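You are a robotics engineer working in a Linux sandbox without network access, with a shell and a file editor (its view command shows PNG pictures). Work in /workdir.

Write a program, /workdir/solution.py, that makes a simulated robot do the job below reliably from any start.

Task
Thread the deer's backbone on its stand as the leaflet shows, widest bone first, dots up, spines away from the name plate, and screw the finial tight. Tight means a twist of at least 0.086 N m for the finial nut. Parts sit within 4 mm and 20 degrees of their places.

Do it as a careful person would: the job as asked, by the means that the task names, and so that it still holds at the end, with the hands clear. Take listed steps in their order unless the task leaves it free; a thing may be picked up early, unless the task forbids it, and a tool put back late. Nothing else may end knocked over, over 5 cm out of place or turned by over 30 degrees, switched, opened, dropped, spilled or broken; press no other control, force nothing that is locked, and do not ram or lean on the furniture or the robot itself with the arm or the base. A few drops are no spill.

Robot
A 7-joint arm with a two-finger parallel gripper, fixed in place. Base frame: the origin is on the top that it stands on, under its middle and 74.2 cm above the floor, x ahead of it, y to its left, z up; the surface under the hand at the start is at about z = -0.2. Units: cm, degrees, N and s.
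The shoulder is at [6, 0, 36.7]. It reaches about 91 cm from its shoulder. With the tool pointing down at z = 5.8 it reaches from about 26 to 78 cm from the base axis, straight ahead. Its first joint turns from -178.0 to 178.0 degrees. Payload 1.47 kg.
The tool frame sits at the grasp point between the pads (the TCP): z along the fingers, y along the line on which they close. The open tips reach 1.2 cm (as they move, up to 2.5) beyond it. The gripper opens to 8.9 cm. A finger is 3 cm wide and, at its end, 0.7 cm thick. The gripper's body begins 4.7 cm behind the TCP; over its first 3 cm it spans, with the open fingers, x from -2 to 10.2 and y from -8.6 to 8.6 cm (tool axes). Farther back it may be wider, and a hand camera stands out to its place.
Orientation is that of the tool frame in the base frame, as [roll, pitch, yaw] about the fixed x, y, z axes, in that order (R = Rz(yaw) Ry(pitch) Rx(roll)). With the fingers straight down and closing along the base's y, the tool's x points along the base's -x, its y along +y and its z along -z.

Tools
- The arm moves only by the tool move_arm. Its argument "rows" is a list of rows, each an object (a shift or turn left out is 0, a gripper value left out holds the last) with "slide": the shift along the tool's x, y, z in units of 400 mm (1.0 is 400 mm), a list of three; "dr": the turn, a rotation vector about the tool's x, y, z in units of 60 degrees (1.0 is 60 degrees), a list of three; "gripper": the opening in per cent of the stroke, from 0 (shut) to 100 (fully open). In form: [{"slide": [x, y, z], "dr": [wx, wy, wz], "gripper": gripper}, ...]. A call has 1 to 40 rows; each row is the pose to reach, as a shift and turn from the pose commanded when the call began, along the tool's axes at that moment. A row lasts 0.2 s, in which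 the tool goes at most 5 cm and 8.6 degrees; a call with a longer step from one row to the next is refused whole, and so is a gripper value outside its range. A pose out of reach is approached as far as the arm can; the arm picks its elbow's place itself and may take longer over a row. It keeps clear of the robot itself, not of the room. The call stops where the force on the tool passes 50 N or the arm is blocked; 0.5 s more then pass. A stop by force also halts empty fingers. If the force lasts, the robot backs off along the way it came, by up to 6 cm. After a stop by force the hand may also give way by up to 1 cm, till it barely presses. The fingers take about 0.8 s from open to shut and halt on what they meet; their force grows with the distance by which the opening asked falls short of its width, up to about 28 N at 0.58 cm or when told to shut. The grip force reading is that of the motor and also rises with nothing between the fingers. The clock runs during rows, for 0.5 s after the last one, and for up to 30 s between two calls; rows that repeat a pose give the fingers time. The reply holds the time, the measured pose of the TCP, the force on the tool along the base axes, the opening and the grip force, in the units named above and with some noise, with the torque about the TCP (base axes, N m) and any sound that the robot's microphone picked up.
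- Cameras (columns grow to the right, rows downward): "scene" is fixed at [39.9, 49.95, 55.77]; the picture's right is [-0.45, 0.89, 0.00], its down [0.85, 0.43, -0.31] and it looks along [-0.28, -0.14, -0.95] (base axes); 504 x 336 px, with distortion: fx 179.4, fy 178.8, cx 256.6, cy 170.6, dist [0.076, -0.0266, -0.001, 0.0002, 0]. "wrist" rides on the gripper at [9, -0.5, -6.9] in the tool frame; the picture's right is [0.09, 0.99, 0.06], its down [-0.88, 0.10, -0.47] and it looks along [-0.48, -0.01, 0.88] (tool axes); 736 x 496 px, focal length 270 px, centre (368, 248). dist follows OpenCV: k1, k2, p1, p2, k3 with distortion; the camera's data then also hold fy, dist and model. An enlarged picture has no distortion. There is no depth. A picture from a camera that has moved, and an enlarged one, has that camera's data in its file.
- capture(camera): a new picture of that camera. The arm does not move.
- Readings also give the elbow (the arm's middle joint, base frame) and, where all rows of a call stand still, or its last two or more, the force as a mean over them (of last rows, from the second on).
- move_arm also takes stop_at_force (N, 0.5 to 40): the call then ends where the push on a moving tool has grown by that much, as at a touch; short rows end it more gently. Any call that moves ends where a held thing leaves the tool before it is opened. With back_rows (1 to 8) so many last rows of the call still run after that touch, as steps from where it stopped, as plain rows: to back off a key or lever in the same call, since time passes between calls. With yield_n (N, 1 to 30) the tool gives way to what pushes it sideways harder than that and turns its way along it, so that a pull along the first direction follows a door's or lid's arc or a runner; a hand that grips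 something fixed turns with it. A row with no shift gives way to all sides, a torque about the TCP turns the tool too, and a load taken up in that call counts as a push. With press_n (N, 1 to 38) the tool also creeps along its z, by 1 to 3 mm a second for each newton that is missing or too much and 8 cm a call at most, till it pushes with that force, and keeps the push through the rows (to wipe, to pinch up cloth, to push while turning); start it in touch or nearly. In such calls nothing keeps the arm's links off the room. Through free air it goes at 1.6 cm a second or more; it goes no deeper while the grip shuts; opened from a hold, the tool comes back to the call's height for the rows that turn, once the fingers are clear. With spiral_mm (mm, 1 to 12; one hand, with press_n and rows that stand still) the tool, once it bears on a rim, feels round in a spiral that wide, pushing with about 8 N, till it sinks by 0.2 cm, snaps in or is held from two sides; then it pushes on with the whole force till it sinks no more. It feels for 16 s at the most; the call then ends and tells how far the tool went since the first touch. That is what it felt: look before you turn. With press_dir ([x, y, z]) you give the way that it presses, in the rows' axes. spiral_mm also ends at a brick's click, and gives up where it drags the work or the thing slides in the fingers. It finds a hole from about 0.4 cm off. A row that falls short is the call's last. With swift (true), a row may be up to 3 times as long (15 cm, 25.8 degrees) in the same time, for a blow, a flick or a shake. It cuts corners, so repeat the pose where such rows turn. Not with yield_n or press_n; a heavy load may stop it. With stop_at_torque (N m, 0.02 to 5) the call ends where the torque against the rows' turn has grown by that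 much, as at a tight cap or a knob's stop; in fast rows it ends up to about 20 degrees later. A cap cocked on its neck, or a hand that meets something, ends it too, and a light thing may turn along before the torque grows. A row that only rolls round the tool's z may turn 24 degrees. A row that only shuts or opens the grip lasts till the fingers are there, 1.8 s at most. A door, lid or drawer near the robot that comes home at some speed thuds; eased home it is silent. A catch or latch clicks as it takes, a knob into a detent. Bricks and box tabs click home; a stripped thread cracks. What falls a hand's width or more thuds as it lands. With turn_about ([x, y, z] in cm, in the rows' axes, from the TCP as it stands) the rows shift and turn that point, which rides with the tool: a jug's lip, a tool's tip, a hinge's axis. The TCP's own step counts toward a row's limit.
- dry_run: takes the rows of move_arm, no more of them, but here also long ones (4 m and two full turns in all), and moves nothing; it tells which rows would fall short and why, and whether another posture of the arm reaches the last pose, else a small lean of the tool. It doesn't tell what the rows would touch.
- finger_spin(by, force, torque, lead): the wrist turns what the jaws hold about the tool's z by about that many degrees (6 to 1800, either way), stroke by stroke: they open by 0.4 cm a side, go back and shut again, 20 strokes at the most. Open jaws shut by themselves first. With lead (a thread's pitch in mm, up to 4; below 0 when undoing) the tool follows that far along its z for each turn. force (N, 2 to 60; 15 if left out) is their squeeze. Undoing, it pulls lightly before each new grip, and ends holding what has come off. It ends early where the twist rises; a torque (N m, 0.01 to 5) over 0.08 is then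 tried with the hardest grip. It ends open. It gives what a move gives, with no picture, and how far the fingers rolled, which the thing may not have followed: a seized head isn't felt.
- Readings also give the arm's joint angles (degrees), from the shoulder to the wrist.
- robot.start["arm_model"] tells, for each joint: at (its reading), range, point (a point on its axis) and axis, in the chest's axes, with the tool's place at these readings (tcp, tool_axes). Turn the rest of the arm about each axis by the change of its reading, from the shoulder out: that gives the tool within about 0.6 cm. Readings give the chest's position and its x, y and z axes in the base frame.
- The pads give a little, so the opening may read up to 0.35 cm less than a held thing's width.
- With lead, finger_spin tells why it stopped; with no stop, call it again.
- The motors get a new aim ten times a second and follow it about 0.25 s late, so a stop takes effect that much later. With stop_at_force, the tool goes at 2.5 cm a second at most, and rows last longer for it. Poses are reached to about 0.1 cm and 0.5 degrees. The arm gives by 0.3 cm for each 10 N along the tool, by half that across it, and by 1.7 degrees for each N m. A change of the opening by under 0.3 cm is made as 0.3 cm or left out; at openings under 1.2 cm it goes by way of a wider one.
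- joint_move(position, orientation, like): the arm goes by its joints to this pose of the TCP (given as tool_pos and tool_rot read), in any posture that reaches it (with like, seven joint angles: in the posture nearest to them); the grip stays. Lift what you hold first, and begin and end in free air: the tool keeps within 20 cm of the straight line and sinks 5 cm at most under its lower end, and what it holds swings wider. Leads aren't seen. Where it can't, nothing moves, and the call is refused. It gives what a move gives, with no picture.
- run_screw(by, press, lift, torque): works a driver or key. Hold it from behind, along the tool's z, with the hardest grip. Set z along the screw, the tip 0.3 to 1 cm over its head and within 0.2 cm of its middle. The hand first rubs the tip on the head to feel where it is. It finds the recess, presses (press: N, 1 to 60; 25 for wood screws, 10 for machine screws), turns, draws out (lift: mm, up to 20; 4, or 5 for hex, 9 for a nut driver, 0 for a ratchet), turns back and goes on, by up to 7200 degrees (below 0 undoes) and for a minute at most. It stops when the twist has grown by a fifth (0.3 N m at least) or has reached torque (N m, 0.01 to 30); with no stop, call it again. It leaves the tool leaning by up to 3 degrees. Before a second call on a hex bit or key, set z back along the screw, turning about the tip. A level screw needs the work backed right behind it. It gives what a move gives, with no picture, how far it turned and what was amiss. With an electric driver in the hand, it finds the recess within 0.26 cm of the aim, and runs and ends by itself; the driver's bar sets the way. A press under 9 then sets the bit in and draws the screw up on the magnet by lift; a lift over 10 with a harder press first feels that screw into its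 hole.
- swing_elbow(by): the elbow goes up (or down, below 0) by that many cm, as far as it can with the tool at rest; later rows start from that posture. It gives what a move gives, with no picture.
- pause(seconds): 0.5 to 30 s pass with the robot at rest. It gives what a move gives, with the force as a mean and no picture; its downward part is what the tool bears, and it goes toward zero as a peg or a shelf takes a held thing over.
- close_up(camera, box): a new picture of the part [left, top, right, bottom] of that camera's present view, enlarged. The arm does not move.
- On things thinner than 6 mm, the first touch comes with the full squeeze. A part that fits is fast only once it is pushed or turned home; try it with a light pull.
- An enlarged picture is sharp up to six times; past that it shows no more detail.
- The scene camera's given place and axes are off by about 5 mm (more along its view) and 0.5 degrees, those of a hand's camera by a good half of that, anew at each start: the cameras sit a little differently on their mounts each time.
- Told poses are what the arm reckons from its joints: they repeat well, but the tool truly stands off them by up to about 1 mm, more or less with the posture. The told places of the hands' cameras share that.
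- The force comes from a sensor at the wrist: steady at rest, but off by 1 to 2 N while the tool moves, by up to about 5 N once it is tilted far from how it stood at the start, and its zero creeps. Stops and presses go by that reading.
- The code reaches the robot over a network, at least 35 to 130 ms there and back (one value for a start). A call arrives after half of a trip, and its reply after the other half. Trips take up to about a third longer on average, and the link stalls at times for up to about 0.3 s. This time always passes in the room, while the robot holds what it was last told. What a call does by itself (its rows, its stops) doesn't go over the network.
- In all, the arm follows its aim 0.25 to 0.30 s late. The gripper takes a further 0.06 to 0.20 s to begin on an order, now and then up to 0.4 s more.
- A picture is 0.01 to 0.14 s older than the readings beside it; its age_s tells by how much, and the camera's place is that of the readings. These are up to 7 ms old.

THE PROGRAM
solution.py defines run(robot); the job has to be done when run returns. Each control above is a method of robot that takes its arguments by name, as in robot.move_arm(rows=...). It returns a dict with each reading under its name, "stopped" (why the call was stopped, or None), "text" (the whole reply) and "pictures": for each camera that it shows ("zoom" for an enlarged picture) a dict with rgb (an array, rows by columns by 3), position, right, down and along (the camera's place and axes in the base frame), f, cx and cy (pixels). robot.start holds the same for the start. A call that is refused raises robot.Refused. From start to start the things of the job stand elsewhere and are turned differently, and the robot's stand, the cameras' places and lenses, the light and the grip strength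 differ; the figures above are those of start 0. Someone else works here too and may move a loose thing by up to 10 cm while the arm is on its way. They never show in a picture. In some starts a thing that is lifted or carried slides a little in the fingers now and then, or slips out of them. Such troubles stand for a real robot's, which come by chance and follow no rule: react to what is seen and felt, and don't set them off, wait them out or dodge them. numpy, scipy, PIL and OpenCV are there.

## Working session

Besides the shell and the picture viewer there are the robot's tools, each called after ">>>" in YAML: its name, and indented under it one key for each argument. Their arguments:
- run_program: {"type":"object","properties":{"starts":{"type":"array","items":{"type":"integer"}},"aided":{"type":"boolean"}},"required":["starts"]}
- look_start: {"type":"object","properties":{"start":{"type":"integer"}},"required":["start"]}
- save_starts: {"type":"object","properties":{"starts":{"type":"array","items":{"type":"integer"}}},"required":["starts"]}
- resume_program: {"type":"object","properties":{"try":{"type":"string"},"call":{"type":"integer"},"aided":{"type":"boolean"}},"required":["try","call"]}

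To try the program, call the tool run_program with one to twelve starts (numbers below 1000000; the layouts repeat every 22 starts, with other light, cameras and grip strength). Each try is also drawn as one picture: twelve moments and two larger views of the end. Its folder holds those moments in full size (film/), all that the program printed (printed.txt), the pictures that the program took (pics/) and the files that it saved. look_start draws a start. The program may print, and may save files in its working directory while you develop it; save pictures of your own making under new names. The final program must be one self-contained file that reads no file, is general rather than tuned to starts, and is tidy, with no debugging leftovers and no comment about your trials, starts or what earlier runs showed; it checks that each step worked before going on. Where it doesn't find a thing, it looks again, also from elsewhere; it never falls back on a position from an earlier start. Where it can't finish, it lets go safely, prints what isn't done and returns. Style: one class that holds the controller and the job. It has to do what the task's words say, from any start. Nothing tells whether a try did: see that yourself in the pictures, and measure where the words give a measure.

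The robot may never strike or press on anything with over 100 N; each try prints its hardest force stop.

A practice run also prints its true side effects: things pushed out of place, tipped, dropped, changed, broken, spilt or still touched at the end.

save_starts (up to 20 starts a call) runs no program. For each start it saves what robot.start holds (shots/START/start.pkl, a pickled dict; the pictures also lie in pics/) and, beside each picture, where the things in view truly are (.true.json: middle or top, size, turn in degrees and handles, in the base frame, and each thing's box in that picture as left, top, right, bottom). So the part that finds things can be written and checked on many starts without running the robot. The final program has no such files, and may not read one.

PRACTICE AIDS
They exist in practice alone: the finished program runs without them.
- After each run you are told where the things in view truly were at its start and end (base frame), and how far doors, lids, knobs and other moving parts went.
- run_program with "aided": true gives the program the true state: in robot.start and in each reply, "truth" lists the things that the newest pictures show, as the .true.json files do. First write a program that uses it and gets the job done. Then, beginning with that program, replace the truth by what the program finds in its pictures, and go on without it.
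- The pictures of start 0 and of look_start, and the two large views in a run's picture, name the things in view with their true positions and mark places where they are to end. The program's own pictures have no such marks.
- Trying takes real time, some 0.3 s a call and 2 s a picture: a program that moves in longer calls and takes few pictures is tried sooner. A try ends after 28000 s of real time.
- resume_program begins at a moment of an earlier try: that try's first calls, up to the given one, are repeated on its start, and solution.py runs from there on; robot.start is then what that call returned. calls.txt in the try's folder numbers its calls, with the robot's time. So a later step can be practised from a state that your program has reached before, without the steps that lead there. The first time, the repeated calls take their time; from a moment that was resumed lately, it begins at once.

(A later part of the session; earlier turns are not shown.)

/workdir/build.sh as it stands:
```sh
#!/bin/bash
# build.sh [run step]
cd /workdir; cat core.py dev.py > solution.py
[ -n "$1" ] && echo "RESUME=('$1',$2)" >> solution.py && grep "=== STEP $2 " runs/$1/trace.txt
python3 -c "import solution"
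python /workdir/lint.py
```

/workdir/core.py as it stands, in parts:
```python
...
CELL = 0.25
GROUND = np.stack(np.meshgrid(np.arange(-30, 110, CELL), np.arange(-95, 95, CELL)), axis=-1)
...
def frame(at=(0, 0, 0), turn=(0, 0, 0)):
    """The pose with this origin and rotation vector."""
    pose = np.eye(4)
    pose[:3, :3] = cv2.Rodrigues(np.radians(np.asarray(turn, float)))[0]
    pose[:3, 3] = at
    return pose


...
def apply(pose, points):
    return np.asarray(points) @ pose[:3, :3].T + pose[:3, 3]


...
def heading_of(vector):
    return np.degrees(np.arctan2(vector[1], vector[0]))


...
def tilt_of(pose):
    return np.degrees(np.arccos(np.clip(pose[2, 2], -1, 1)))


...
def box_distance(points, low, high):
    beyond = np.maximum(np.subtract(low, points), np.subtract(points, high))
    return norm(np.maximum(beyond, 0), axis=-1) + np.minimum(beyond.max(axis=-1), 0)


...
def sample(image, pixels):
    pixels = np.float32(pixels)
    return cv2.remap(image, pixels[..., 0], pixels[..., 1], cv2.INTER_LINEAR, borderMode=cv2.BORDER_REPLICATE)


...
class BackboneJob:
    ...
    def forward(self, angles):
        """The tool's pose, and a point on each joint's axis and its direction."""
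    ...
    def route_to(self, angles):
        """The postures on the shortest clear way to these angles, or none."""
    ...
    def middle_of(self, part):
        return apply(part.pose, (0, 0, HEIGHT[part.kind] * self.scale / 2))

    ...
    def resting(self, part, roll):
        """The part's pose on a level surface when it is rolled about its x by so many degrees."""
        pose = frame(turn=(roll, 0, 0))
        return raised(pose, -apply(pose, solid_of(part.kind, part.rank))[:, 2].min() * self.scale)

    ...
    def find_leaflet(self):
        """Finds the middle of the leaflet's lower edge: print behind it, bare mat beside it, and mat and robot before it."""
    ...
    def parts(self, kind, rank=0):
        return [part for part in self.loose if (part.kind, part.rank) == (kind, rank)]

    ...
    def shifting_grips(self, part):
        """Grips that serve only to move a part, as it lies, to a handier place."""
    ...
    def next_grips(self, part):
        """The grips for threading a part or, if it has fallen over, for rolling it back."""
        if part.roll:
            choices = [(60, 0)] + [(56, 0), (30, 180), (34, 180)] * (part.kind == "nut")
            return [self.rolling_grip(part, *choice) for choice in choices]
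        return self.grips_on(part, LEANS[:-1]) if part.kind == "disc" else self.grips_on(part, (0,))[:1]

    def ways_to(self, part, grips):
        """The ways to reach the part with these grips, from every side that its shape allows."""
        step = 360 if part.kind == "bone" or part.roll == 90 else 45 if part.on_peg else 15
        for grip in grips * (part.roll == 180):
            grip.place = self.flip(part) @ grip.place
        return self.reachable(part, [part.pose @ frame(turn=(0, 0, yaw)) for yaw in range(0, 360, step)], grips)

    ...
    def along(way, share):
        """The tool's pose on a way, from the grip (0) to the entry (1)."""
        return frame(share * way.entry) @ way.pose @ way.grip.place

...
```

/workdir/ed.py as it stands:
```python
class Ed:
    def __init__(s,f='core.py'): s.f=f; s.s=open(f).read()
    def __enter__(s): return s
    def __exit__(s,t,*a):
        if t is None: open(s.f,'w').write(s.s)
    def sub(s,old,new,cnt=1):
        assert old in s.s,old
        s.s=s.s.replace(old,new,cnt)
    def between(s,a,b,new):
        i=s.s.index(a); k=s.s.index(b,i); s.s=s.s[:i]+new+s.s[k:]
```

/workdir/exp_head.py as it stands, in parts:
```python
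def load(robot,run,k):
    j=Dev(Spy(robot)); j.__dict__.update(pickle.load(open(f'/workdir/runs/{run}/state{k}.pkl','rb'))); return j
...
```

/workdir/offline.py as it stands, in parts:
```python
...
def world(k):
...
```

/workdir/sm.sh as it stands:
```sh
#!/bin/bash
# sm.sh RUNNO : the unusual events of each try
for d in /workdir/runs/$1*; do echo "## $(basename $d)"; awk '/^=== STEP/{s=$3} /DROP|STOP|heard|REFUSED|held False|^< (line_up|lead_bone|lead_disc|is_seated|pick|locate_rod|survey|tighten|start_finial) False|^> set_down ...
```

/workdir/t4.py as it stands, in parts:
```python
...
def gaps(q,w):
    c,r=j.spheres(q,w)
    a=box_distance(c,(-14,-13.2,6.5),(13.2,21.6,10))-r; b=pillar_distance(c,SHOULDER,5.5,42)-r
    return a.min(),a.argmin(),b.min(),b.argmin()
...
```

View /workdir/v/a.png

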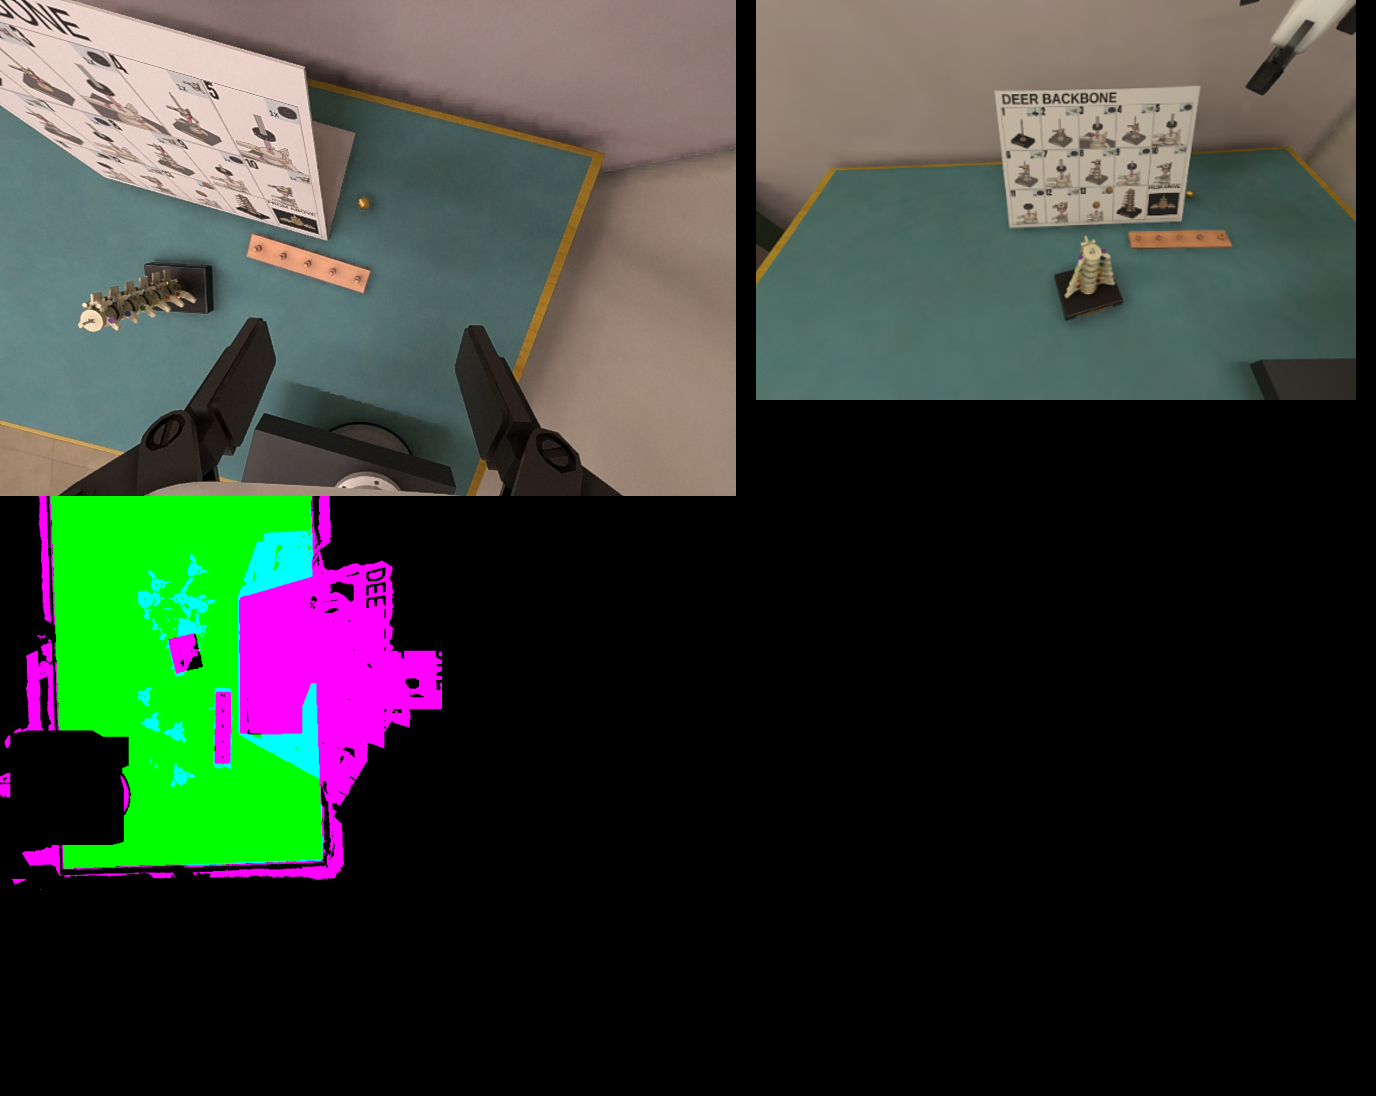

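```bash
cd /workdir; cat > t160.py <<'E'
from offline import *
j=world(160%22); leaf=j.leaf; true=j.leaflet.copy(); print(leaf)
j.__dict__.update(pickle.load(open('runs/041_start160/state13.pkl','rb')))
print('leaflet',j.leaflet[:3,3],heading_of(j.leaflet[:2,0]),'true',true[:3,3],heading_of(true[:2,0])); print(j.walls)
p=j.parts('nut')[0]; p.roll=90
p.pose=frame((54.02,14.85,j.table),(0,0,-37))@j.resting(p,90); p.pose[:2,3]=(54.57,15.6); print(p.pose)
print(len(j.ways_to(p,j.next_grips(p))),len(j.ways_to(p,j.shifting_grips(p))))
print(apply(inv(j.leaflet),j.middle_of(p)))
lf=j.leaflet; j.leaflet=None
print(len(j.ways_to(p,j.next_grips(p))),len(j.ways_to(p,j.shifting_grips(p))))
for d in (1,2,3,4):
    j.leaflet=frame((0,d,0))@lf
    print(d,len(j.ways_to(p,j.next_grips(p))),len(j.ways_to(p,j.shifting_grips(p))))
E
python t160.py
cat > lf.py <<'E'
from offline import *
import glob,re
for d in sorted(glob.glob('runs/03[68]_start*')+glob.glob('runs/041_start*')):
    k=int(d.split('start')[1]); 
    f=sorted(glob.glob(d+'/state*.pkl'),key=lambda s:int(re.findall(r'state(\d+)',s)[0]))
    if not f: continue
    j=world(k%22); true=j.leaflet.copy()
    s=pickle.load(open(f[-1],'rb'))
    if s['leaflet'] is None: print(k,None); continue
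    e=inv(true)@s['leaflet']; print(k,e[:2,3],round(heading_of(e[:2,0])),j.leaf['size'])
E
python lf.py
```

```text
{'name': 'backbone leaflet', 'centre': [55.3, 41.0, 13.3], 'size': [42.6, 19.5, 26.9], 'yaw': -90.0, 'tilt': 0, 'foot_top_z': [-0.1, 26.8], 'box': [349, 273, 736, 496]}
leaflet [46.  39.  -0.1] -87.0 true [45.5 41.  -0.1] -90.0
[[  0.    1.  -96.8]
 [  1.   -0.  -74.2]
 [  1.    0.  -73.7]
 [  1.   -0.  -74.8]
 [  0.7  -0.7 -67.2]
 [ -0.   -1.  -25.2]
 [  0.   -1.  -25.9]
 [  0.   -1.  -25.7]]
[[ 0.8  0.  -0.6 54.6]
 [-0.6  0.  -0.8 15.6]
 [ 0.   1.   0.   1.1]
 [ 0.   0.   0.   1. ]]
0 0
[24.6  6.7  1.1]
0 8
1 0 0
2 0 0
3 0 1
4 0 4
132 [-0.6  0.3] 0 [42.8, 19.6, 27.0]
133 [0.1 0.3] -1 [41.0, 18.8, 25.9]Traceback (most recent call last):
  File "/workdir/lf.py", line 7, in <module>
    j=world(k%22); true=j.leaflet.copy()
                        ^^^^^^^^^^^^^^
AttributeError: 'NoneType' object has no attribute 'copy'
```

```bash
cd /workdir; sed -i 's/    j=world(k%22); true=j.leaflet.copy()/    j=world(k%22)\n    if j.leaflet is None: continue\n    true=j.leaflet.copy()/; s/j.leaf\[.size.\])/j.leaf["size"],round(j.leaf["size"][0]\/j.scale,1))/' lf.py; python lf.py
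```

```text
132 [-0.6  0.3] 0 [42.8, 19.6, 27.0] 44.0
133 [0.1 0.3] -1 [41.0, 18.8, 25.9] 42.4
137 [-0.9 -0.1] -3 [39.2, 18.0, 24.7] 40.8
138 [0.  0.5] 3 [42.6, 19.5, 26.9] 46.2
139 [ 0.9 -0.1] 1 [45.3, 20.8, 28.6] 48.5
140 [-0.6 -0.2] 1 [42.9, 19.7, 27.1] 44.1
141 [ 0.3 -0. ] 2 [42.6, 19.5, 26.9] 45.4
142 [-2.2 -0.1] 0 [43.6, 20.0, 27.5] 44.3
143 [-0.4  0.4] 0 [41.8, 19.2, 26.4] 42.5
144 [ 0.  -0.1] 1 [39.2, 18.0, 24.8] 42.3
145 [0.1 0.1] 1 [42.5, 19.5, 26.9] 45.0
146 [0.6 0.1] 0 [40.1, 18.4, 25.3] 43.2
147 [0.5 0. ] -1 [42.2, 19.3, 26.6] 42.7
148 [ 1.8 -0.7] 2 [42.6, 19.5, 26.9] 43.8
149 [0.2 0. ] 4 [40.4, 18.5, 25.5] 43.0
151 [0.5 0.2] 0 [40.2, 18.4, 25.4] 42.3
152 [-1.   0.1] -1 [44.5, 20.4, 28.1] 44.7
154 [0.3 0.5] 0 [42.8, 19.6, 27.0] 44.0
155 [-1.3  0.1] -1 [41.0, 18.8, 25.9] 42.4
144 [ 0.  -0.1] 1 [39.2, 18.0, 24.8] 42.3
154 [0.3 0.5] 0 [42.8, 19.6, 27.0] 44.0
157 [-0.1  0. ] 1 [43.4, 19.9, 27.4] 44.4
159 [ 0.5 -0.4] 0 [39.2, 18.0, 24.7] 40.8
160 [2.  0.5] 3 [42.6, 19.5, 26.9] 46.2
161 [ 0.9 -0.1] 1 [45.3, 20.8, 28.6] 48.5
162 [0.2 0.5] 1 [42.9, 19.7, 27.1] 44.1
163 [-0.9  0.8] -1 [42.6, 19.5, 26.9] 45.4
164 [1.3 0.4] 0 [43.6, 20.0, 27.5] 44.3
165 [-1.8  0.3] -3 [41.8, 19.2, 26.4] 42.5
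```

```bash
cd /workdir; cat > lf2.py <<'E'
from offline import *
import glob,re
def ends(s):
    out=[]
    for side in (-1,1):
        spans=np.arange(17,24,CELL)
        band=np.stack(np.meshgrid(side*spans,np.arange(2,8),[0]),axis=-1)[:,:,0]
        seen=sample(np.float32(s['mat']),(apply(s['leaflet'],band)[...,:2]-GROUND[0,0])/CELL).mean(axis=0)
        out.append(side*(17+CELL*(seen<0.6).sum()))
    return out
for d in sorted(glob.glob('runs/03[2468]_start*')+glob.glob('runs/041_start*')):
    k=int(d.split('start')[1]); 
    f=sorted(glob.glob(d+'/state*.pkl'),key=lambda s:int(re.findall(r'state(\d+)',s)[0]))
    if not f: continue
    j=world(k%22)
    if j.leaflet is None: continue
    true=j.leaflet.copy(); r=[]
    for g in (f[0],f[-1]):
        s=pickle.load(open(g,'rb'))
        if s['leaflet'] is None: r.append(None); continue
        te=apply(inv(s['leaflet'])@true,[(-j.leaf['size'][0]/2,5,0),(j.leaf['size'][0]/2,5,0)])[:,0]
        r.append(np.abs(ends(s))-np.abs(te))
    print(k,*r)
E
sed -n 240,244p core.py; python lf2.py | paste - - 
```

```text
def sample(image, pixels):
    pixels = np.float32(pixels)
    return cv2.remap(image, pixels[..., 0], pixels[..., 1], cv2.INTER_LINEAR, borderMode=cv2.BORDER_REPLICATE)


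122 [2.9 1.9] [2.9 1.9]	123 [-0.1  0.6] [-0.1  0.6]
124 [2.9 1.7] [1.2 1.7]	125 [0.4 0.7] [0.4 0.7]
126 [3.  0.1] [3.  0.1]	127 [4. 2.] [0.5 1.4]
113 [2.  2.1] [2.  2.1]	129 [2.2 1.9] [2.2 1.9]
130 [2.7 0.6] [2.7 0.6]	132 [4. 1.] [3.2 2. ]
133 [1.3 1.2] [0.3 1.2]	137 [-0.3  4.9] [-0.2  3.8]
138 [ 3. -0.] [ 3. -0.]	139 [0.6 0.7] [0.6 0.7]
140 [0.2 0.6] [0.2 0.6]	141 [1.4 1.3] [1.4 1.3]
142 [ 0.4 -0. ] [ 0.4 -0. ]	143 [0.5 2.7] [0.5 1.2]
144 [0.5 0.3] [0.5 0.3]	145 [0.7 0.3] [0.7 0.3]
146 [0.3 0.3] [0.3 0.3]	147 [1.1 3.5] [1.1 3.5]
148 [ 1.1 -0.2] [ 1.1 -0.2]	149 [ 0.5 -0.3] [ 0.5 -0.3]
151 [7.  0.8] [2.2 4.1]	152 [2.7 0.3] [2.7 0.3]
154 [2.3 0.4] [2.3 0.4]	155 [0.7 0.3] [0.7 0.3]
144 [0.5 0.3] [0.5 0.3]	154 [2.3 0.4] [2.3 0.4]
157 [1.  2.1] [1.  2.1]	159 [0.2 2.4] [0.2 2.4]
160 [1.  3.7] [1.  3.7]	161 [0.3 2.2] [0.3 2.2]
162 [0.5 0.6] [0.5 0.6]	163 [-0.6  2.5] [1.7 0.7]
164 [-0.4  2.5] [-0.4  2.5]	165 [3.4 1.6] [3.4 1.6]
```

```bash
cd /workdir; python - <<'E'
from ed import Ed
with Ed() as e:
    e.sub("""        self.leaflet = None
        self.stand = None
""","""        self.leaflet = None
        self.leaflet_ends = [-24, 24]
        self.stand = None
""")
    e.sub("""            local = apply(inv(self.leaflet), centres)
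            gaps.append(np.maximum(box_distance(local, (-24, 0, -9), (24, 21, 29)), local @ (0, -0.91, 0.41)))
""","""            local, (left, right) = apply(inv(self.leaflet), centres), self.leaflet_ends
            gaps.append(np.maximum(box_distance(local, (left, 0, -9), (right, 21, 29)), local @ (0, -0.91, 0.41)))
""")
    e.sub("""        self.find_leaflet()
        self.find_walls()
""","""        self.find_leaflet()
        if self.leaflet is not None:
            self.leaflet_ends = [self.leaflet_end(side) for side in (-1, 1)]
        self.find_walls()
""")
    e.sub("""    def find_walls(self):
""","""    def leaflet_end(self, side):
        \"\"\"How far the leaflet may reach to this side: up to where mat has been seen.\"\"\"
        band = np.moveaxis(np.mgrid[18:23.5:CELL, 2:8, :1][..., 0], 0, -1) * (side, 1, 1)
        seen = sample(np.float32(self.mat), (apply(self.leaflet, band)[..., :2] - GROUND[0, 0]) / CELL)
        return side * (18.7 + CELL * (seen.mean(axis=1) < 0.6).sum())

    def find_walls(self):
""")
E
cat > t160b.py <<'E'
from offline import *
from PIL import Image
import json
j=world(160%22); leaf=j.leaf; true=j.leaflet.copy()
j.__dict__.update(pickle.load(open('runs/041_start160/state13.pkl','rb')))
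m=np.array(Image.open('runs/041_start160/map.png').convert('RGB'))[::-1]
print(m.shape, ((m[...,1]>100)&j.mat).sum(), j.mat.sum())
j.mat=m[...,1]>100; j.paper=m[...,2]>100; j.find_leaflet(); j.leaflet_ends=[j.leaflet_end(s) for s in (-1,1)]
print(j.leaflet[:3,3],j.leaflet_ends,apply(inv(j.leaflet)@true,[(-21.3,5,0),(21.3,5,0)])[:,0])
p=j.parts('nut')[0]; p.roll=90
p.pose=frame((54.02,14.85,j.table),(0,0,-37))@j.resting(p,90); p.pose[:2,3]=(54.57,15.6)
w=j.ways_to(p,j.shifting_grips(p)); print(len(w))
j.angles=np.array([14,-24,0,144,0,41,0.]); j.tool=j.forward(j.angles)[0]; j.opening=3.7
for x in w: print(round(x.cost,1),tilt_of(j.along(x,0)),x.angles,len(j.route_to(x.angles)))
E
python t160b.py; grep -n "map.png" -B3 dev.py
```

```text
(760, 560, 3) 107095 107095
[46.  41.  -0.1] [np.float64(-23.45), np.float64(22.7)] [-21.   21.5]
2
11.0 128.0 [  -3.4   42.3    1.3  110.    61.3   60.7 -148.2] 2
15.3 162.0 [ 11.5  31.6   1.  120.   34.7  31.8  64.1] 2
39-        r=super().match(view,guesses,anchor,*a); s.log(f'  match {r[1].kind} pic{view.pic} score {r[0]:.2f}',r[2][:3,3]); return r
40-    def spot(s):
41-        r=super().spot(); s.log('spot pic',s.lens.pic,[(k,p[:2].round().tolist()) for k,p in r],'leaflet',s.leaflet is not None and P(s.leaflet))
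42:        cv2.imwrite('map.png',np.uint8(np.dstack([s.paper,s.mat,s.paper&~s.mat]))[::-1]*255); return r
```

```bash
cd /workdir; ./build.sh; cp core.py keep/core_v12.py; tail -5 solution.py
```

```text
    t=time.time(); spy=Spy(robot)
    if DROPS: PLAN.update(DROPS(np.random.default_rng(int(robot.start['pictures']['wrist']['rgb'].sum()) if 'wrist' in robot.start.get('pictures',{}) else 0))); print(PLAN)
    try: drill(Dev(spy),np.random.default_rng(int(abs(robot.start['tool_pos'][0])*100))) if DRILL else Dev(spy).run()
    except Exception: print(traceback.format_exc()[-900:])
    print('real %.0f s'%(time.time()-t))
```

>>> run_program:
  starts: [160,166,167,168,169,170,171,172,173,174,175,176]

```text
start 160: the program ran to its end; ended at 791 s after 468 calls; force stops 0; side effects: none; picture: runs/042_start160/film.png
truly, at the start (base frame, cm): red-dotted vertebra middle [20.7, 65.9, 0.8], turned -76.0 degrees; felt disc middle [40.4, 30.7, 1.7], turned -91.0 degrees; orange-dotted vertebra middle [31.9, 70.1, 0.8], turned -98.0 degrees; felt disc middle [40.3, 25.9, 1.7], turned -91.0 degrees; yellow-dotted vertebra middle [32.5, 59.6, 0.8], turned 50.0 degrees; felt disc middle [40.2, 21.1, 1.7], turned -91.0 degrees; green-dotted vertebra middle [26.6, 8.1, 0.8], turned 24.0 degrees; felt disc middle [40.2, 16.3, 1.7], turned -91.0 degrees; blue-dotted vertebra middle [26.3, 21.3, 0.8], turned -22.0 degrees; felt disc middle [40.1, 11.5, 1.7], turned -91.0 degrees; purple-dotted vertebra middle [15.1, 32.0, 0.8], turned 82.0 degrees; finial nut middle [19.1, 11.3, 0.9], turned 71.0 degrees; backbone leaflet middle [55.3, 41.0, 13.3], turned -90.0 degrees; backbone stand middle [28.8, 44.6, 8.2], turned -77.0 degrees; disc board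 middle [40.2, 21.1, 1.1], turned -91.0 degrees
truly, at the end (base frame, cm): red-dotted vertebra middle [30.1, 45.0, 3.5], turned -75.0 degrees; orange-dotted vertebra middle [30.1, 45.0, 5.8], turned -76.0 degrees; felt disc middle [28.8, 44.5, 6.9], turned -11.0 degrees; yellow-dotted vertebra middle [30.0, 44.9, 8.0], turned -75.0 degrees; felt disc middle [28.7, 44.6, 9.1], turned -9.0 degrees; green-dotted vertebra middle [29.9, 44.9, 10.2], turned -76.0 degrees; blue-dotted vertebra middle [29.9, 44.9, 12.4], turned -76.0 degrees; felt disc middle [28.8, 44.6, 13.5], turned -57.0 degrees; purple-dotted vertebra middle [29.8, 44.9, 14.6], turned -77.0 degrees; finial nut middle [28.8, 44.6, 16.5], turned 74.0 degrees; backbone leaflet middle [55.3, 41.0, 13.3], turned -90.0 degrees; backbone stand middle [28.8, 44.6, 8.2], turned -77.0 degrees; disc board middle [40.2, 21.1, 1.1], turned -91.0 degrees
The backbone is threaded and the finial is tight.
real 2506 s

start 166: the program ran to its end; ended at 794 s after 443 calls; force stops 0; side effects: none; picture: runs/042_start166/film.png
truly, at the start (base frame, cm): red-dotted vertebra middle [-0.6, -35.0, 0.6], turned 177.0 degrees; felt disc middle [34.7, -34.9, 1.5], turned -98.0 degrees; orange-dotted vertebra middle [17.5, -42.2, 0.6], turned 174.0 degrees; felt disc middle [34.0, -39.6, 1.5], turned -98.0 degrees; yellow-dotted vertebra middle [18.6, 8.5, 0.6], turned -77.0 degrees; felt disc middle [33.3, -44.4, 1.5], turned -98.0 degrees; green-dotted vertebra middle [28.1, 3.6, 0.6], turned -91.0 degrees; felt disc middle [32.6, -49.2, 1.5], turned -98.0 degrees; blue-dotted vertebra middle [-0.7, -64.4, 0.6], turned 142.0 degrees; felt disc middle [31.9, -53.9, 1.5], turned -98.0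 degrees; purple-dotted vertebra middle [18.7, -9.3, 0.6], turned -119.0 degrees; finial nut middle [-2.5, -49.9, 0.7], turned 80.0 degrees; backbone stand middle [18.9, -24.2, 8.0], turned -93.0 degrees; disc board middle [33.3, -44.4, 0.9], turned -98.0 degrees
truly, at the end (base frame, cm): red-dotted vertebra middle [20.3, -24.3, 3.3], turned -94.0 degrees; orange-dotted vertebra middle [20.2, -24.3, 5.6], turned -93.0 degrees; yellow-dotted vertebra middle [20.2, -24.3, 7.8], turned -93.0 degrees; green-dotted vertebra middle [20.1, -24.3, 10.0], turned -93.0 degrees; blue-dotted vertebra middle [20.0, -24.3, 12.2], turned -93.0 degrees; felt disc middle [18.9, -24.2, 13.3], turned -70.0 degrees; purple-dotted vertebra middle [20.0, -24.3, 14.4], turned -93.0 degrees; finial nut middle [18.9, -24.2, 16.3], turned -65.0 degrees; backbone stand middle [18.9, -24.2, 8.0], turned -93.0 degrees; backbone leaflet middle [49.0, -17.7, 12.1], turned -82.0 degrees; disc board middle [33.3, -44.4, 0.9], turned -98.0 degrees
The backbone is threaded and the finial is tight.
real 1683 s

start 167: the program ran to its end; ended at 753 s after 467 calls; force stops 0; side effects: none; picture: runs/042_start167/film.png
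truly, at the start (base frame, cm): red-dotted vertebra middle [23.9, 19.8, 0.1], turned -166.0 degrees; felt disc middle [70.6, -14.7, 1.1], turned -67.0 degrees; orange-dotted vertebra middle [59.0, -43.6, 0.1], turned -160.0 degrees; felt disc middle [72.5, -19.2, 1.1], turned -67.0 degrees; yellow-dotted vertebra middle [19.6, 1.2, 0.1], turned -14.0 degrees; felt disc middle [74.4, -23.8, 1.1], turned -67.0 degrees; green-dotted vertebra middle [35.9, -17.4, 0.1], turned 50.0 degrees; felt disc middle [76.3, -28.3, 1.1], turned -67.0 degrees; blue-dotted vertebra middle [55.5, -23.5, 0.1], turned 63.0 degrees; felt disc middle [78.2, -32.8, 1.1], turned -67.0 degrees; purple-dotted vertebra middle [36.0, -1.8, 0.1], turned 113.0 degrees; finial nut middle [63.0, -14.1, 0.3], turned -99.0 degrees; backbone stand middle [47.3, -10.2, 7.7], turned -34.0 degrees; backbone leaflet middle [60.1, 18.5, 12.7], turned -40.0 degrees; disc board middle [74.4, -23.8, 0.5], turned -67.0 degrees
truly, at the end (base frame, cm): red-dotted vertebra middle [48.0, -9.0, 3.0], turned -34.0 degrees; orange-dotted vertebra middle [48.0, -9.1, 5.2], turned -34.0 degrees; yellow-dotted vertebra middle [48.0, -9.1, 7.5], turned -34.0 degrees; felt disc middle [47.3, -10.2, 8.6], turned -110.0 degrees; green-dotted vertebra middle [47.9, -9.2, 9.8], turned -35.0 degrees; blue-dotted vertebra middle [47.9, -9.3, 12.0], turned -34.0 degrees; purple-dotted vertebra middle [47.9, -9.3, 14.3], turned -34.0 degrees; finial nut middle [47.3, -10.2, 16.2], turned -143.0 degrees; backbone stand middle [47.3, -10.2, 7.7], turned -34.0 degrees; backbone leaflet middle [60.1, 18.5, 12.7], turned -40.0 degrees; disc board middle [74.4, -23.8, 0.5], turned -67.0 degrees
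The backbone is threaded and the finial is tight.
real 1735 s

start 168: the program ran to its end; ended at 676 s after 442 calls; force stops 0; side effects: none; picture: runs/042_start168/film.png
truly, at the start (base frame, cm): red-dotted vertebra middle [73.4, 18.0, 0.5], turned 64.0 degrees; felt disc middle [36.9, -15.8, 1.4], turned -139.0 degrees; orange-dotted vertebra middle [16.9, -19.7, 0.5], turned -55.0 degrees; felt disc middle [33.3, -18.9, 1.4], turned -139.0 degrees; yellow-dotted vertebra middle [35.5, 14.5, 0.5], turned 89.0 degrees; felt disc middle [29.7, -22.1, 1.4], turned -139.0 degrees; green-dotted vertebra middle [60.6, 36.2, 0.5], turned 16.0 degrees; felt disc middle [26.0, -25.3, 1.4], turned -139.0 degrees; blue-dotted vertebra middle [49.1, 20.8, 0.5], turned -138.0 degrees; felt disc middle [22.4, -28.5, 1.4], turned -139.0 degrees; purple-dotted vertebra middle [61.1, 10.4, 0.5], turned 111.0 degrees; finial nut middle [37.3, -4.8, 0.6], turned 47.0 degrees; backbone leaflet middle [57.5, -19.3, 12.3], turned -147.0 degrees; backbone stand middle [43.6, 3.1, 8.0], turned -143.0 degrees; disc board middle [29.7, -22.1, 0.8], turned -139.0 degrees
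truly, at the end (base frame, cm): red-dotted vertebra middle [44.4, 2.0, 3.3], turned -143.0 degrees; felt disc middle [43.5, 3.0, 4.4], turned -78.0 degrees; orange-dotted vertebra middle [44.4, 2.0, 5.5], turned -143.0 degrees; yellow-dotted vertebra middle [44.3, 2.1, 7.7], turned -143.0 degrees; felt disc middle [43.5, 3.0, 11.1], turned -32.0 degrees; green-dotted vertebra middle [44.3, 2.1, 10.0], turned -143.0 degrees; blue-dotted vertebra middle [44.3, 2.2, 12.2], turned -143.0 degrees; purple-dotted vertebra middle [44.2, 2.2, 14.4], turned -143.0 degrees; finial nut middle [43.6, 3.1, 16.3], turned -50.0 degrees; backbone stand middle [43.6, 3.1, 8.0], turned -143.0 degrees; backbone leaflet middle [57.5, -19.3, 12.3], turned -147.0 degrees; disc board middle [29.6, -22.1, 0.8], turned -139.0 degrees
The backbone is threaded and the finial is tight.
real 1507 s

start 169: the program ran to its end; ended at 733 s after 424 calls; force stops 0; side effects: none; picture: runs/042_start169/film.png
truly, at the start (base frame, cm): red-dotted vertebra middle [45.4, 1.5, 0.0], turned 58.0 degrees; felt disc middle [56.9, -16.5, 1.0], turned -35.0 degrees; orange-dotted vertebra middle [27.9, 1.4, 0.0], turned 98.0 degrees; felt disc middle [61.1, -19.4, 1.0], turned -35.0 degrees; yellow-dotted vertebra middle [38.7, -39.2, 0.0], turned 98.0 degrees; felt disc middle [65.3, -22.4, 1.0], turned -35.0 degrees; green-dotted vertebra middle [34.7, 14.1, 0.0], turned 141.0 degrees; felt disc middle [69.5, -25.3, 1.0], turned -35.0 degrees; blue-dotted vertebra middle [60.5, -30.3, 0.0], turned -88.0 degrees; felt disc middle [73.8, -28.3, 1.0], turned -35.0 degrees; purple-dotted vertebra middle [32.8, -25.5, 0.0], turned -6.0 degrees; finial nut middle [39.1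, -7.5, 0.2], turned -170.0 degrees; backbone stand middle [43.8, -16.4, 8.0], turned -46.0 degrees; disc board middle [65.3, -22.4, 0.4], turned -35.0 degrees
truly, at the end (base frame, cm): red-dotted vertebra middle [44.8, -15.5, 3.0], turned -46.0 degrees; orange-dotted vertebra middle [44.8, -15.4, 5.3], turned -46.0 degrees; yellow-dotted vertebra middle [44.8, -15.5, 7.7], turned -46.0 degrees; green-dotted vertebra middle [44.7, -15.5, 10.1], turned -46.0 degrees; blue-dotted vertebra middle [44.6, -15.6, 12.4], turned -46.0 degrees; purple-dotted vertebra middle [44.6, -15.6, 14.8], turned -46.0 degrees; finial nut middle [43.8, -16.4, 16.8], turned 62.0 degrees; backbone stand middle [43.8, -16.4, 8.0], turned -46.0 degrees; backbone leaflet middle [74.4, -4.8, 12.4], turned -53.0 degrees; disc board middle [65.3, -22.4, 0.4], turned -35.0 degrees
The backbone is threaded and the finial is tight.
real 2286 s

start 170: the program ran to its end; ended at 783 s after 458 calls; force stops 0; side effects: none; picture: runs/042_start170/film.png
truly, at the start (base frame, cm): red-dotted vertebra middle [73.0, -21.0, 0.7], turned -112.0 degrees; felt disc middle [38.7, -37.9, 1.7], turned -168.0 degrees; orange-dotted vertebra middle [27.3, -28.5, 0.7], turned 89.0 degrees; felt disc middle [33.7, -39.0, 1.7], turned -168.0 degrees; yellow-dotted vertebra middle [79.6, -8.6, 0.7], turned -156.0 degrees; felt disc middle [28.8, -40.0, 1.7], turned -168.0 degrees; green-dotted vertebra middle [40.0, -12.0, 0.7], turned -105.0 degrees; felt disc middle [23.8, -41.1, 1.7], turned -168.0 degrees; blue-dotted vertebra middle [81.7, -29.2, 0.7], turned -63.0 degrees; purple-dotted vertebra middle [63.1, -14.6, 0.7], turned 24.0 degrees; finial nut middle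 [50.2, -36.3, 0.9], turned 73.0 degrees; backbone stand middle [55.1, -26.3, 8.6], turned -169.0 degrees; disc board middle [28.8, -40.0, 1.1], turned -168.0 degrees; backbone leaflet middle [63.0, -54.4, 13.3], turned -179.0 degrees
truly, at the end (base frame, cm): red-dotted vertebra middle [55.3, -27.7, 3.7], turned -169.0 degrees; orange-dotted vertebra middle [55.4, -27.6, 6.0], turned -169.0 degrees; yellow-dotted vertebra middle [55.4, -27.6, 8.3], turned -169.0 degrees; green-dotted vertebra middle [55.3, -27.5, 10.6], turned -168.0 degrees; blue-dotted vertebra middle [55.3, -27.4, 13.0], turned -169.0 degrees; purple-dotted vertebra middle [55.3, -27.4, 15.3], turned -169.0 degrees; finial nut middle [55.1, -26.3, 17.3], turned 165.0 degrees; backbone stand middle [55.1, -26.3, 8.6], turned -169.0 degrees; backbone leaflet middle [63.0, -54.4, 13.3], turned -179.0 degrees; disc board middle [28.8, -40.0, 1.1], turned -168.0 degrees
The backbone is threaded and the finial is tight.
real 2102 s

start 171: the program ran to its end; ended at 698 s after 446 calls; force stops 0; side effects: none; picture: runs/042_start171/film.png
truly, at the start (base frame, cm): red-dotted vertebra middle [43.7, 49.0, 0.7], turned 0.0 degrees; felt disc middle [46.5, 12.0, 1.6], turned -104.0 degrees; orange-dotted vertebra middle [24.1, -8.3, 0.7], turned 43.0 degrees; felt disc middle [45.3, 7.3, 1.6], turned -104.0 degrees; yellow-dotted vertebra middle [20.0, 27.5, 0.7], turned -100.0 degrees; felt disc middle [44.1, 2.5, 1.6], turned -104.0 degrees; green-dotted vertebra middle [25.9, 46.4, 0.7], turned -88.0 degrees; felt disc middle [42.9, -2.2, 1.6], turned -104.0 degrees; blue-dotted vertebra middle [35.3, 59.8, 0.7], turned -150.0 degrees; felt disc middle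 [41.6, -6.9, 1.6], turned -104.0 degrees; purple-dotted vertebra middle [43.9, 61.0, 0.7], turned 103.0 degrees; finial nut middle [46.1, 18.5, 0.8], turned 170.0 degrees; backbone leaflet middle [63.2, 30.6, 12.6], turned -94.0 degrees; backbone stand middle [34.0, 28.9, 8.3], turned -89.0 degrees; disc board middle [44.1, 2.5, 1.0], turned -104.0 degrees
truly, at the end (base frame, cm): red-dotted vertebra middle [35.4, 28.9, 3.5], turned -89.0 degrees; orange-dotted vertebra middle [35.4, 28.9, 5.8], turned -89.0 degrees; felt disc middle [34.0, 28.8, 6.9], turned -26.0 degrees; yellow-dotted vertebra middle [35.3, 28.9, 8.0], turned -89.0 degrees; green-dotted vertebra middle [35.2, 28.9, 10.3], turned -89.0 degrees; blue-dotted vertebra middle [35.2, 28.8, 12.5], turned -89.0 degrees; purple-dotted vertebra middle [35.1, 28.9, 14.8], turned -89.0 degrees; finial nut middle [34.0, 28.9, 16.7], turned 58.0 degrees; backbone stand middle [34.0, 28.9, 8.3], turned -89.0 degrees; backbone leaflet middle [63.2, 30.6, 12.6], turned -94.0 degrees; disc board middle [44.1, 2.5, 1.0], turned -104.0 degrees
The backbone is threaded and the finial is tight.
real 2016 s

start 172: the program ran to its end; ended at 777 s after 459 calls; force stops 0; side effects: none; picture: runs/042_start172/film.png
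truly, at the start (base frame, cm): red-dotted vertebra middle [37.5, -35.0, 0.5], turned -163.0 degrees; felt disc middle [61.3, -13.4, 1.4], turned -69.0 degrees; orange-dotted vertebra middle [39.4, 13.0, 0.5], turned 175.0 degrees; felt disc middle [63.0, -18.0, 1.4], turned -69.0 degrees; yellow-dotted vertebra middle [35.3, -17.5, 0.5], turned 35.0 degrees; felt disc middle [64.8, -22.6, 1.4], turned -69.0 degrees; green-dotted vertebra middle [52.5, -0.4, 0.5], turned -49.0 degrees; felt disc middle [66.6, -27.2, 1.4], turned -69.0 degrees; blue-dotted vertebra middle [22.7, 7.1, 0.5], turned 162.0 degrees; felt disc middle [68.4, -31.8, 1.4], turned -69.0 degrees; purple-dotted vertebra middle [25.1, -13.9, 0.5], turned -83.0 degrees; finial nut middle [58.9, -47.7, 0.6], turned -29.0 degrees; backbone leaflet middle [63.0, 12.9, 12.2], turned -47.0 degrees; backbone stand middle [44.7, -10.3, 8.1], turned -37.0 degrees; disc board middle [64.8, -22.6, 0.8], turned -69.0 degrees
truly, at the end (base frame, cm): red-dotted vertebra middle [45.6, -9.3, 3.3], turned -37.0 degrees; orange-dotted vertebra middle [45.6, -9.3, 5.6], turned -39.0 degrees; felt disc middle [44.7, -10.4, 6.8], turned -98.0 degrees; yellow-dotted vertebra middle [45.5, -9.3, 7.9], turned -37.0 degrees; green-dotted vertebra middle [45.5, -9.4, 10.2], turned -37.0 degrees; blue-dotted vertebra middle [45.4, -9.4, 12.4], turned -37.0 degrees; purple-dotted vertebra middle [45.4, -9.5, 14.7], turned -37.0 degrees; finial nut middle [44.7, -10.3, 16.7], turned 7.0 degrees; backbone stand middle [44.7, -10.3, 8.1], turned -37.0 degrees; backbone leaflet middle [63.0, 12.9, 12.2], turned -47.0 degrees; disc board middle [64.8, -22.6, 0.8], turned -69.0 degrees
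The backbone is threaded and the finial is tight.
real 1999 s

start 173: the program ran to its end; ended at 747 s after 470 calls; force stops 0; side effects: none; picture: runs/042_start173/film.png
truly, at the start (base frame, cm): red-dotted vertebra middle [36.4, -14.9, 0.1], turned -173.0 degrees; felt disc middle [66.2, -11.6, 1.1], turned -48.0 degrees; orange-dotted vertebra middle [19.8, 11.9, 0.1], turned 133.0 degrees; felt disc middle [69.5, -15.3, 1.1], turned -48.0 degrees; yellow-dotted vertebra middle [55.6, -19.2, 0.1], turned -14.0 degrees; felt disc middle [72.7, -19.0, 1.1], turned -48.0 degrees; green-dotted vertebra middle [25.3, 26.1, 0.1], turned 3.0 degrees; felt disc middle [76.0, -22.6, 1.1], turned -48.0 degrees; blue-dotted vertebra middle [39.0, 8.3, 0.1], turned -161.0 degrees; felt disc middle [79.3, -26.3, 1.1], turned -48.0 degrees; purple-dotted vertebra middle [32.0, -7.7, 0.1], turned 12.0 degrees; finial nut middle [56.0, -0.5, 0.2], turned 5.0 degrees; backbone leaflet middle [59.3, 19.3, 11.9], turned -39.0 degrees; backbone stand middle [45.1, -3.2, 7.7], turned -41.0 degrees
truly, at the end (base frame, cm): red-dotted vertebra middle [46.0, -2.2, 2.9], turned -39.0 degrees; orange-dotted vertebra middle [46.0, -2.3, 5.2], turned -41.0 degrees; felt disc middle [45.1, -3.3, 6.3], turned -106.0 degrees; yellow-dotted vertebra middle [45.9, -2.3, 7.5], turned -41.0 degrees; green-dotted vertebra middle [45.9, -2.3, 9.8], turned -42.0 degrees; felt disc middle [45.1, -3.2, 10.9], turned -154.0 degrees; blue-dotted vertebra middle [45.8, -2.3, 12.0], turned -42.0 degrees; felt disc middle [45.1, -3.2, 13.2], turned -154.0 degrees; purple-dotted vertebra middle [45.8, -2.4, 14.3], turned -41.0 degrees; finial nut middle [45.1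, -3.2, 16.2], turned 143.0 degrees; backbone stand middle [45.1, -3.2, 7.7], turned -41.0 degrees; backbone leaflet middle [59.3, 19.3, 11.9], turned -39.0 degrees; disc board middle [72.7, -19.0, 0.4], turned -48.0 degrees
The backbone is threaded and the finial is tight.
real 1502 s

start 174: the program ran to its end; ended at 787 s after 450 calls; force stops 0; side effects: none; picture: runs/042_start174/film.png
truly, at the start (base frame, cm): red-dotted vertebra middle [70.6, 34.8, 0.5], turned 45.0 degrees; felt disc middle [35.4, -7.0, 1.5], turned -141.0 degrees; orange-dotted vertebra middle [31.8, 0.3, 0.5], turned -86.0 degrees; felt disc middle [31.4, -10.3, 1.5], turned -141.0 degrees; yellow-dotted vertebra middle [55.9, 29.3, 0.5], turned -138.0 degrees; felt disc middle [27.4, -13.6, 1.5], turned -141.0 degrees; green-dotted vertebra middle [26.6, 12.6, 0.5], turned 23.0 degrees; felt disc middle [23.4, -16.8, 1.5], turned -141.0 degrees; blue-dotted vertebra middle [39.4, 33.9, 0.5], turned -138.0 degrees; felt disc middle [19.4, -20.1, 1.5], turned -141.0 degrees; purple-dotted vertebra middle [44.8, -0.3, 0.5], turned -75.0 degrees; finial nut middle [26.1, -22.6, 0.7], turned 165.0 degrees; backbone leaflet middle [66.8, -3.9, 13.6], turned -146.0 degrees; disc board middle [27.4, -13.6, 0.9], turned -141.0 degrees; backbone stand middle [40.6, 11.3, 8.5], turned -83.0 degrees
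truly, at the end (base frame, cm): red-dotted vertebra middle [42.0, 11.4, 3.5], turned -82.0 degrees; orange-dotted vertebra middle [42.0, 11.4, 5.9], turned -83.0 degrees; yellow-dotted vertebra middle [41.9, 11.4, 8.3], turned -84.0 degrees; green-dotted vertebra middle [41.8, 11.4, 10.7], turned -84.0 degrees; felt disc middle [40.6, 11.2, 11.9], turned -17.0 degrees; blue-dotted vertebra middle [41.8, 11.4, 13.0], turned -84.0 degrees; purple-dotted vertebra middle [41.7, 11.4, 15.4], turned -84.0 degrees; finial nut middle [40.6, 11.3, 17.5], turned -111.0 degrees; backbone stand middle [40.6, 11.3, 8.5], turned -84.0 degrees; backbone leaflet middle [66.8, -3.9, 13.6], turned -146.0 degrees; disc board middle [27.4, -13.6, 0.9], turned -141.0 degrees
The backbone is threaded and the finial is tight.
real 2042 s

start 175: the program ran to its end; ended at 734 s after 444 calls; force stops 0; side effects: none; picture: runs/042_start175/film.png
truly, at the start (base frame, cm): red-dotted vertebra middle [61.3, -31.9, 0.5], turned 53.0 degrees; felt disc middle [62.7, -11.8, 1.5], turned -47.0 degrees; orange-dotted vertebra middle [27.6, 12.4, 0.5], turned -174.0 degrees; felt disc middle [66.2, -15.5, 1.5], turned -47.0 degrees; yellow-dotted vertebra middle [21.4, 21.2, 0.5], turned -119.0 degrees; felt disc middle [69.6, -19.2, 1.5], turned -47.0 degrees; green-dotted vertebra middle [33.2, 7.9, 0.5], turned 77.0 degrees; felt disc middle [73.1, -22.9, 1.5], turned -47.0 degrees; blue-dotted vertebra middle [30.3, -15.8, 0.5], turned 39.0 degrees; felt disc middle [76.6, -26.6, 1.5], turned -47.0 degrees; purple-dotted vertebra middle [24.4, -10.9, 0.5], turned -89.0 degrees; finial nut middle [52.1, -17.2, 0.7], turned 102.0 degrees; backbone leaflet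 middle [63.1, 10.7, 13.3], turned -44.0 degrees; backbone stand middle [41.0, -6.3, 8.4], turned -76.0 degrees
truly, at the end (base frame, cm): red-dotted vertebra middle [42.3, -6.0, 3.4], turned -77.0 degrees; orange-dotted vertebra middle [42.3, -6.1, 5.8], turned -77.0 degrees; yellow-dotted vertebra middle [42.3, -6.1, 8.1], turned -77.0 degrees; green-dotted vertebra middle [42.2, -6.1, 10.4], turned -77.0 degrees; felt disc middle [40.9, -6.3, 11.6], turned -130.0 degrees; blue-dotted vertebra middle [42.1, -6.1, 12.8], turned -76.0 degrees; felt disc middle [40.9, -6.4, 13.9], turned 170.0 degrees; purple-dotted vertebra middle [42.1, -6.1, 15.1], turned -77.0 degrees; finial nut middle [41.0, -6.3, 17.1], turned -154.0 degrees; backbone stand middle [41.0, -6.3, 8.4], turned -76.0 degrees; backbone leaflet middle [63.1, 10.7, 13.3], turned -44.0 degrees; disc board middle [69.6, -19.2, 0.9], turned -47.0 degrees
The backbone is threaded and the finial is tight.
real 2038 s

start 176: the program ran to its end; ended at 794 s after 471 calls; force stops 0; side effects: none; picture: runs/042_start176/film.png
truly, at the start (base frame, cm): red-dotted vertebra middle [44.9, 51.7, 0.7], turned 103.0 degrees; felt disc middle [41.6, 18.4, 1.7], turned -94.0 degrees; orange-dotted vertebra middle [17.4, 18.4, 0.7], turned -139.0 degrees; felt disc middle [41.3, 13.3, 1.7], turned -94.0 degrees; yellow-dotted vertebra middle [28.0, 25.6, 0.7], turned -70.0 degrees; felt disc middle [40.9, 8.3, 1.7], turned -94.0 degrees; green-dotted vertebra middle [28.7, 67.4, 0.7], turned 40.0 degrees; felt disc middle [40.6, 3.2, 1.7], turned -94.0 degrees; blue-dotted vertebra middle [45.5, 69.1, 0.7], turned -92.0 degrees; felt disc middle [40.3, -1.8, 1.7], turned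 -94.0 degrees; purple-dotted vertebra middle [23.1, 40.0, 0.7], turned 37.0 degrees; finial nut middle [34.3, 50.9, 0.8], turned -45.0 degrees; backbone stand middle [34.9, 35.7, 8.5], turned -103.0 degrees; disc board middle [40.9, 8.3, 1.0], turned -94.0 degrees; backbone leaflet middle [62.2, 31.4, 13.3], turned -102.0 degrees
truly, at the end (base frame, cm): red-dotted vertebra middle [36.4, 35.5, 3.6], turned -101.0 degrees; felt disc middle [34.9, 35.7, 4.8], turned 58.0 degrees; orange-dotted vertebra middle [36.3, 35.4, 5.9], turned -104.0 degrees; yellow-dotted vertebra middle [36.2, 35.5, 8.3], turned -103.0 degrees; felt disc middle [34.8, 35.8, 9.4], turned -60.0 degrees; green-dotted vertebra middle [36.2, 35.5, 10.6], turned -103.0 degrees; blue-dotted vertebra middle [36.1, 35.5, 12.9], turned -104.0 degrees; purple-dotted vertebra middle [36.0, 35.5, 15.3], turned -103.0 degrees; finial nut middle [35.0, 35.8, 17.3], turned -29.0 degrees; backbone stand middle [35.0, 35.8, 8.5], turned -103.0 degrees; backbone leaflet middle [62.2, 31.4, 13.3], turned -102.0 degrees; disc board middle [40.9, 8.3, 1.0], turned -94.0 degrees
The backbone is threaded and the finial is tight.
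real 1892 s
```

```bash
cd /workdir; N=30 ./sm.sh 042 | grep -v -e "set_down 0" -e finger_spin -e "^: > survey" -e "move_arm 2[67] " | cut -c1-170
```

```text
## 042_start160
4:  #117 t146.1 move_arm 22 {'stop_at_force': 3} [52.12, 5.55, 2.92] F [-0.2, 0.2, -0.1] Tz -0.02 w 5.68 27.8 STOP stopped in row 22: force
13: < pick False
13: > survey [19.32 11.46]
13:  REFUSED joint_move it found no way there; nothing moved
13:  #455 t637.0 move_arm 25 {'stop_at_force': 3} [28.87, 44.61, 18.83] F [-0.7, 0.2, 0.2] Tz -0.01 w 2.28 28.1 STOP stopped in row 19: force
## 042_start166
:  REFUSED joint_move it found no way there; nothing moved
2:  #72 t85.5 move_arm 22 {'stop_at_force': 3} [23.29, -24.49, 17.98] F [-0.4, 0.5, 0.2] Tz 0.0 w 0.36 25.8 STOP stopped in row 17: force
4:  #131 t174.3 move_arm 22 {'stop_at_force': 3} [23.28, -24.49, 18.0] F [0.0, 0.6, 0.4] Tz -0.02 w 0.36 25.8 STOP stopped in row 18: force
## 042_start167
2: < pick False
2: > survey [24.59 17.02]
6:  #221 t281.1 move_arm 22 {'stop_at_force': 3} [39.16, -36.3, 2.35] F [-0.4, 0.3, 0.3] Tz -0.08 w 5.63 27.6 STOP stopped in row 22: force
## 042_start168
2:  #73 t66.1 move_arm 22 {'stop_at_force': 3} [46.26, -0.43, 19.04] F [0.1, 0.1, -0.2] Tz 0.0 w 0.35 22.7 STOP stopped in row 5: force
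2: < lead_bone False
## 042_start169
4:  #120 t144.4 move_arm 22 {'stop_at_force': 3} [25.81, 28.32, 2.28] F [0.0, 0.1, 0.7] Tz 0.0 w 0.4 25.8 STOP stopped in row 22: force
## 042_start170
## 042_start171
4:  #126 t151.8 move_arm 21 {'stop_at_force': 3} [55.98, -13.23, 3.27] F [-0.2, -0.3, 0.2] Tz 0.0 w 0.34 25.8 STOP stopped in row 21: force
12:  #370 t468.4 move_arm 8 {'stop_at_force': 5} [40.85, 60.23, 3.37] F [-0.7, -1.7, 3.0] Tz -0.01 w 2.13 0.0 STOP stopped in row 8: force
      2 12: < pick False
12: > survey [40.79 60.14]
## 042_start172
6:  #207 t247.7 move_arm 22 {'stop_at_force': 3} [47.38, -6.88, 18.24] F [0.0, -0.3, 0.4] Tz 0.0 w 0.37 25.2 STOP stopped in row 19: force
## 042_start173
4: < pick False
4:  #153 t171.0 move_arm 22 {'stop_at_force': 3} [33.25, 39.55, 3.36] F [-0.1, 0.4, 0.5] Tz -0.01 w 3.04 27.9 STOP stopped in row 22: force
10:  #345 t439.8 move_arm 21 {'stop_at_force': 3} [33.86, 39.24, 3.3] F [0.2, 0.0, 0.2] Tz 0.0 w 2.96 27.5 STOP stopped in row 21: force
## 042_start174
4:  REFUSED joint_move it found no way there; nothing moved
## 042_start175
2:  #89 t86.5 move_arm 22 {'stop_at_force': 3} [45.33, -5.38, 18.64] F [-0.1, 0.0, 0.4] Tz 0.0 w 0.4 25.9 STOP stopped in row 17: force
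12:  #390 t497.4 move_arm 22 {'stop_at_force': 3} [45.35, -5.34, 18.56] F [0.2, 0.2, 0.7] Tz -0.01 w 0.4 25.6 STOP stopped in row 18: force
13: < pick False
13: > survey [ 52.31 -17.83]
13:  #430 t549.5 move_arm 2 {'press_n': 8, 'spiral_mm': 3} [40.92, -6.38, 19.26] F [0.1, -0.3, 0.1] Tz 0.01 w 2.44 28.6 STOP stopped in row 2: it sank and bears again, or
## 042_start176
4:  REFUSED joint_move it found no way there; nothing moved
8:  #271 t360.1 move_arm 21 {'stop_at_force': 3} [11.61, 69.99, 7.0] F [0.4, -0.5, 0.2] Tz 0.0 w 0.0 21.9 STOP stopped in row 4: the held thing left the tool
```

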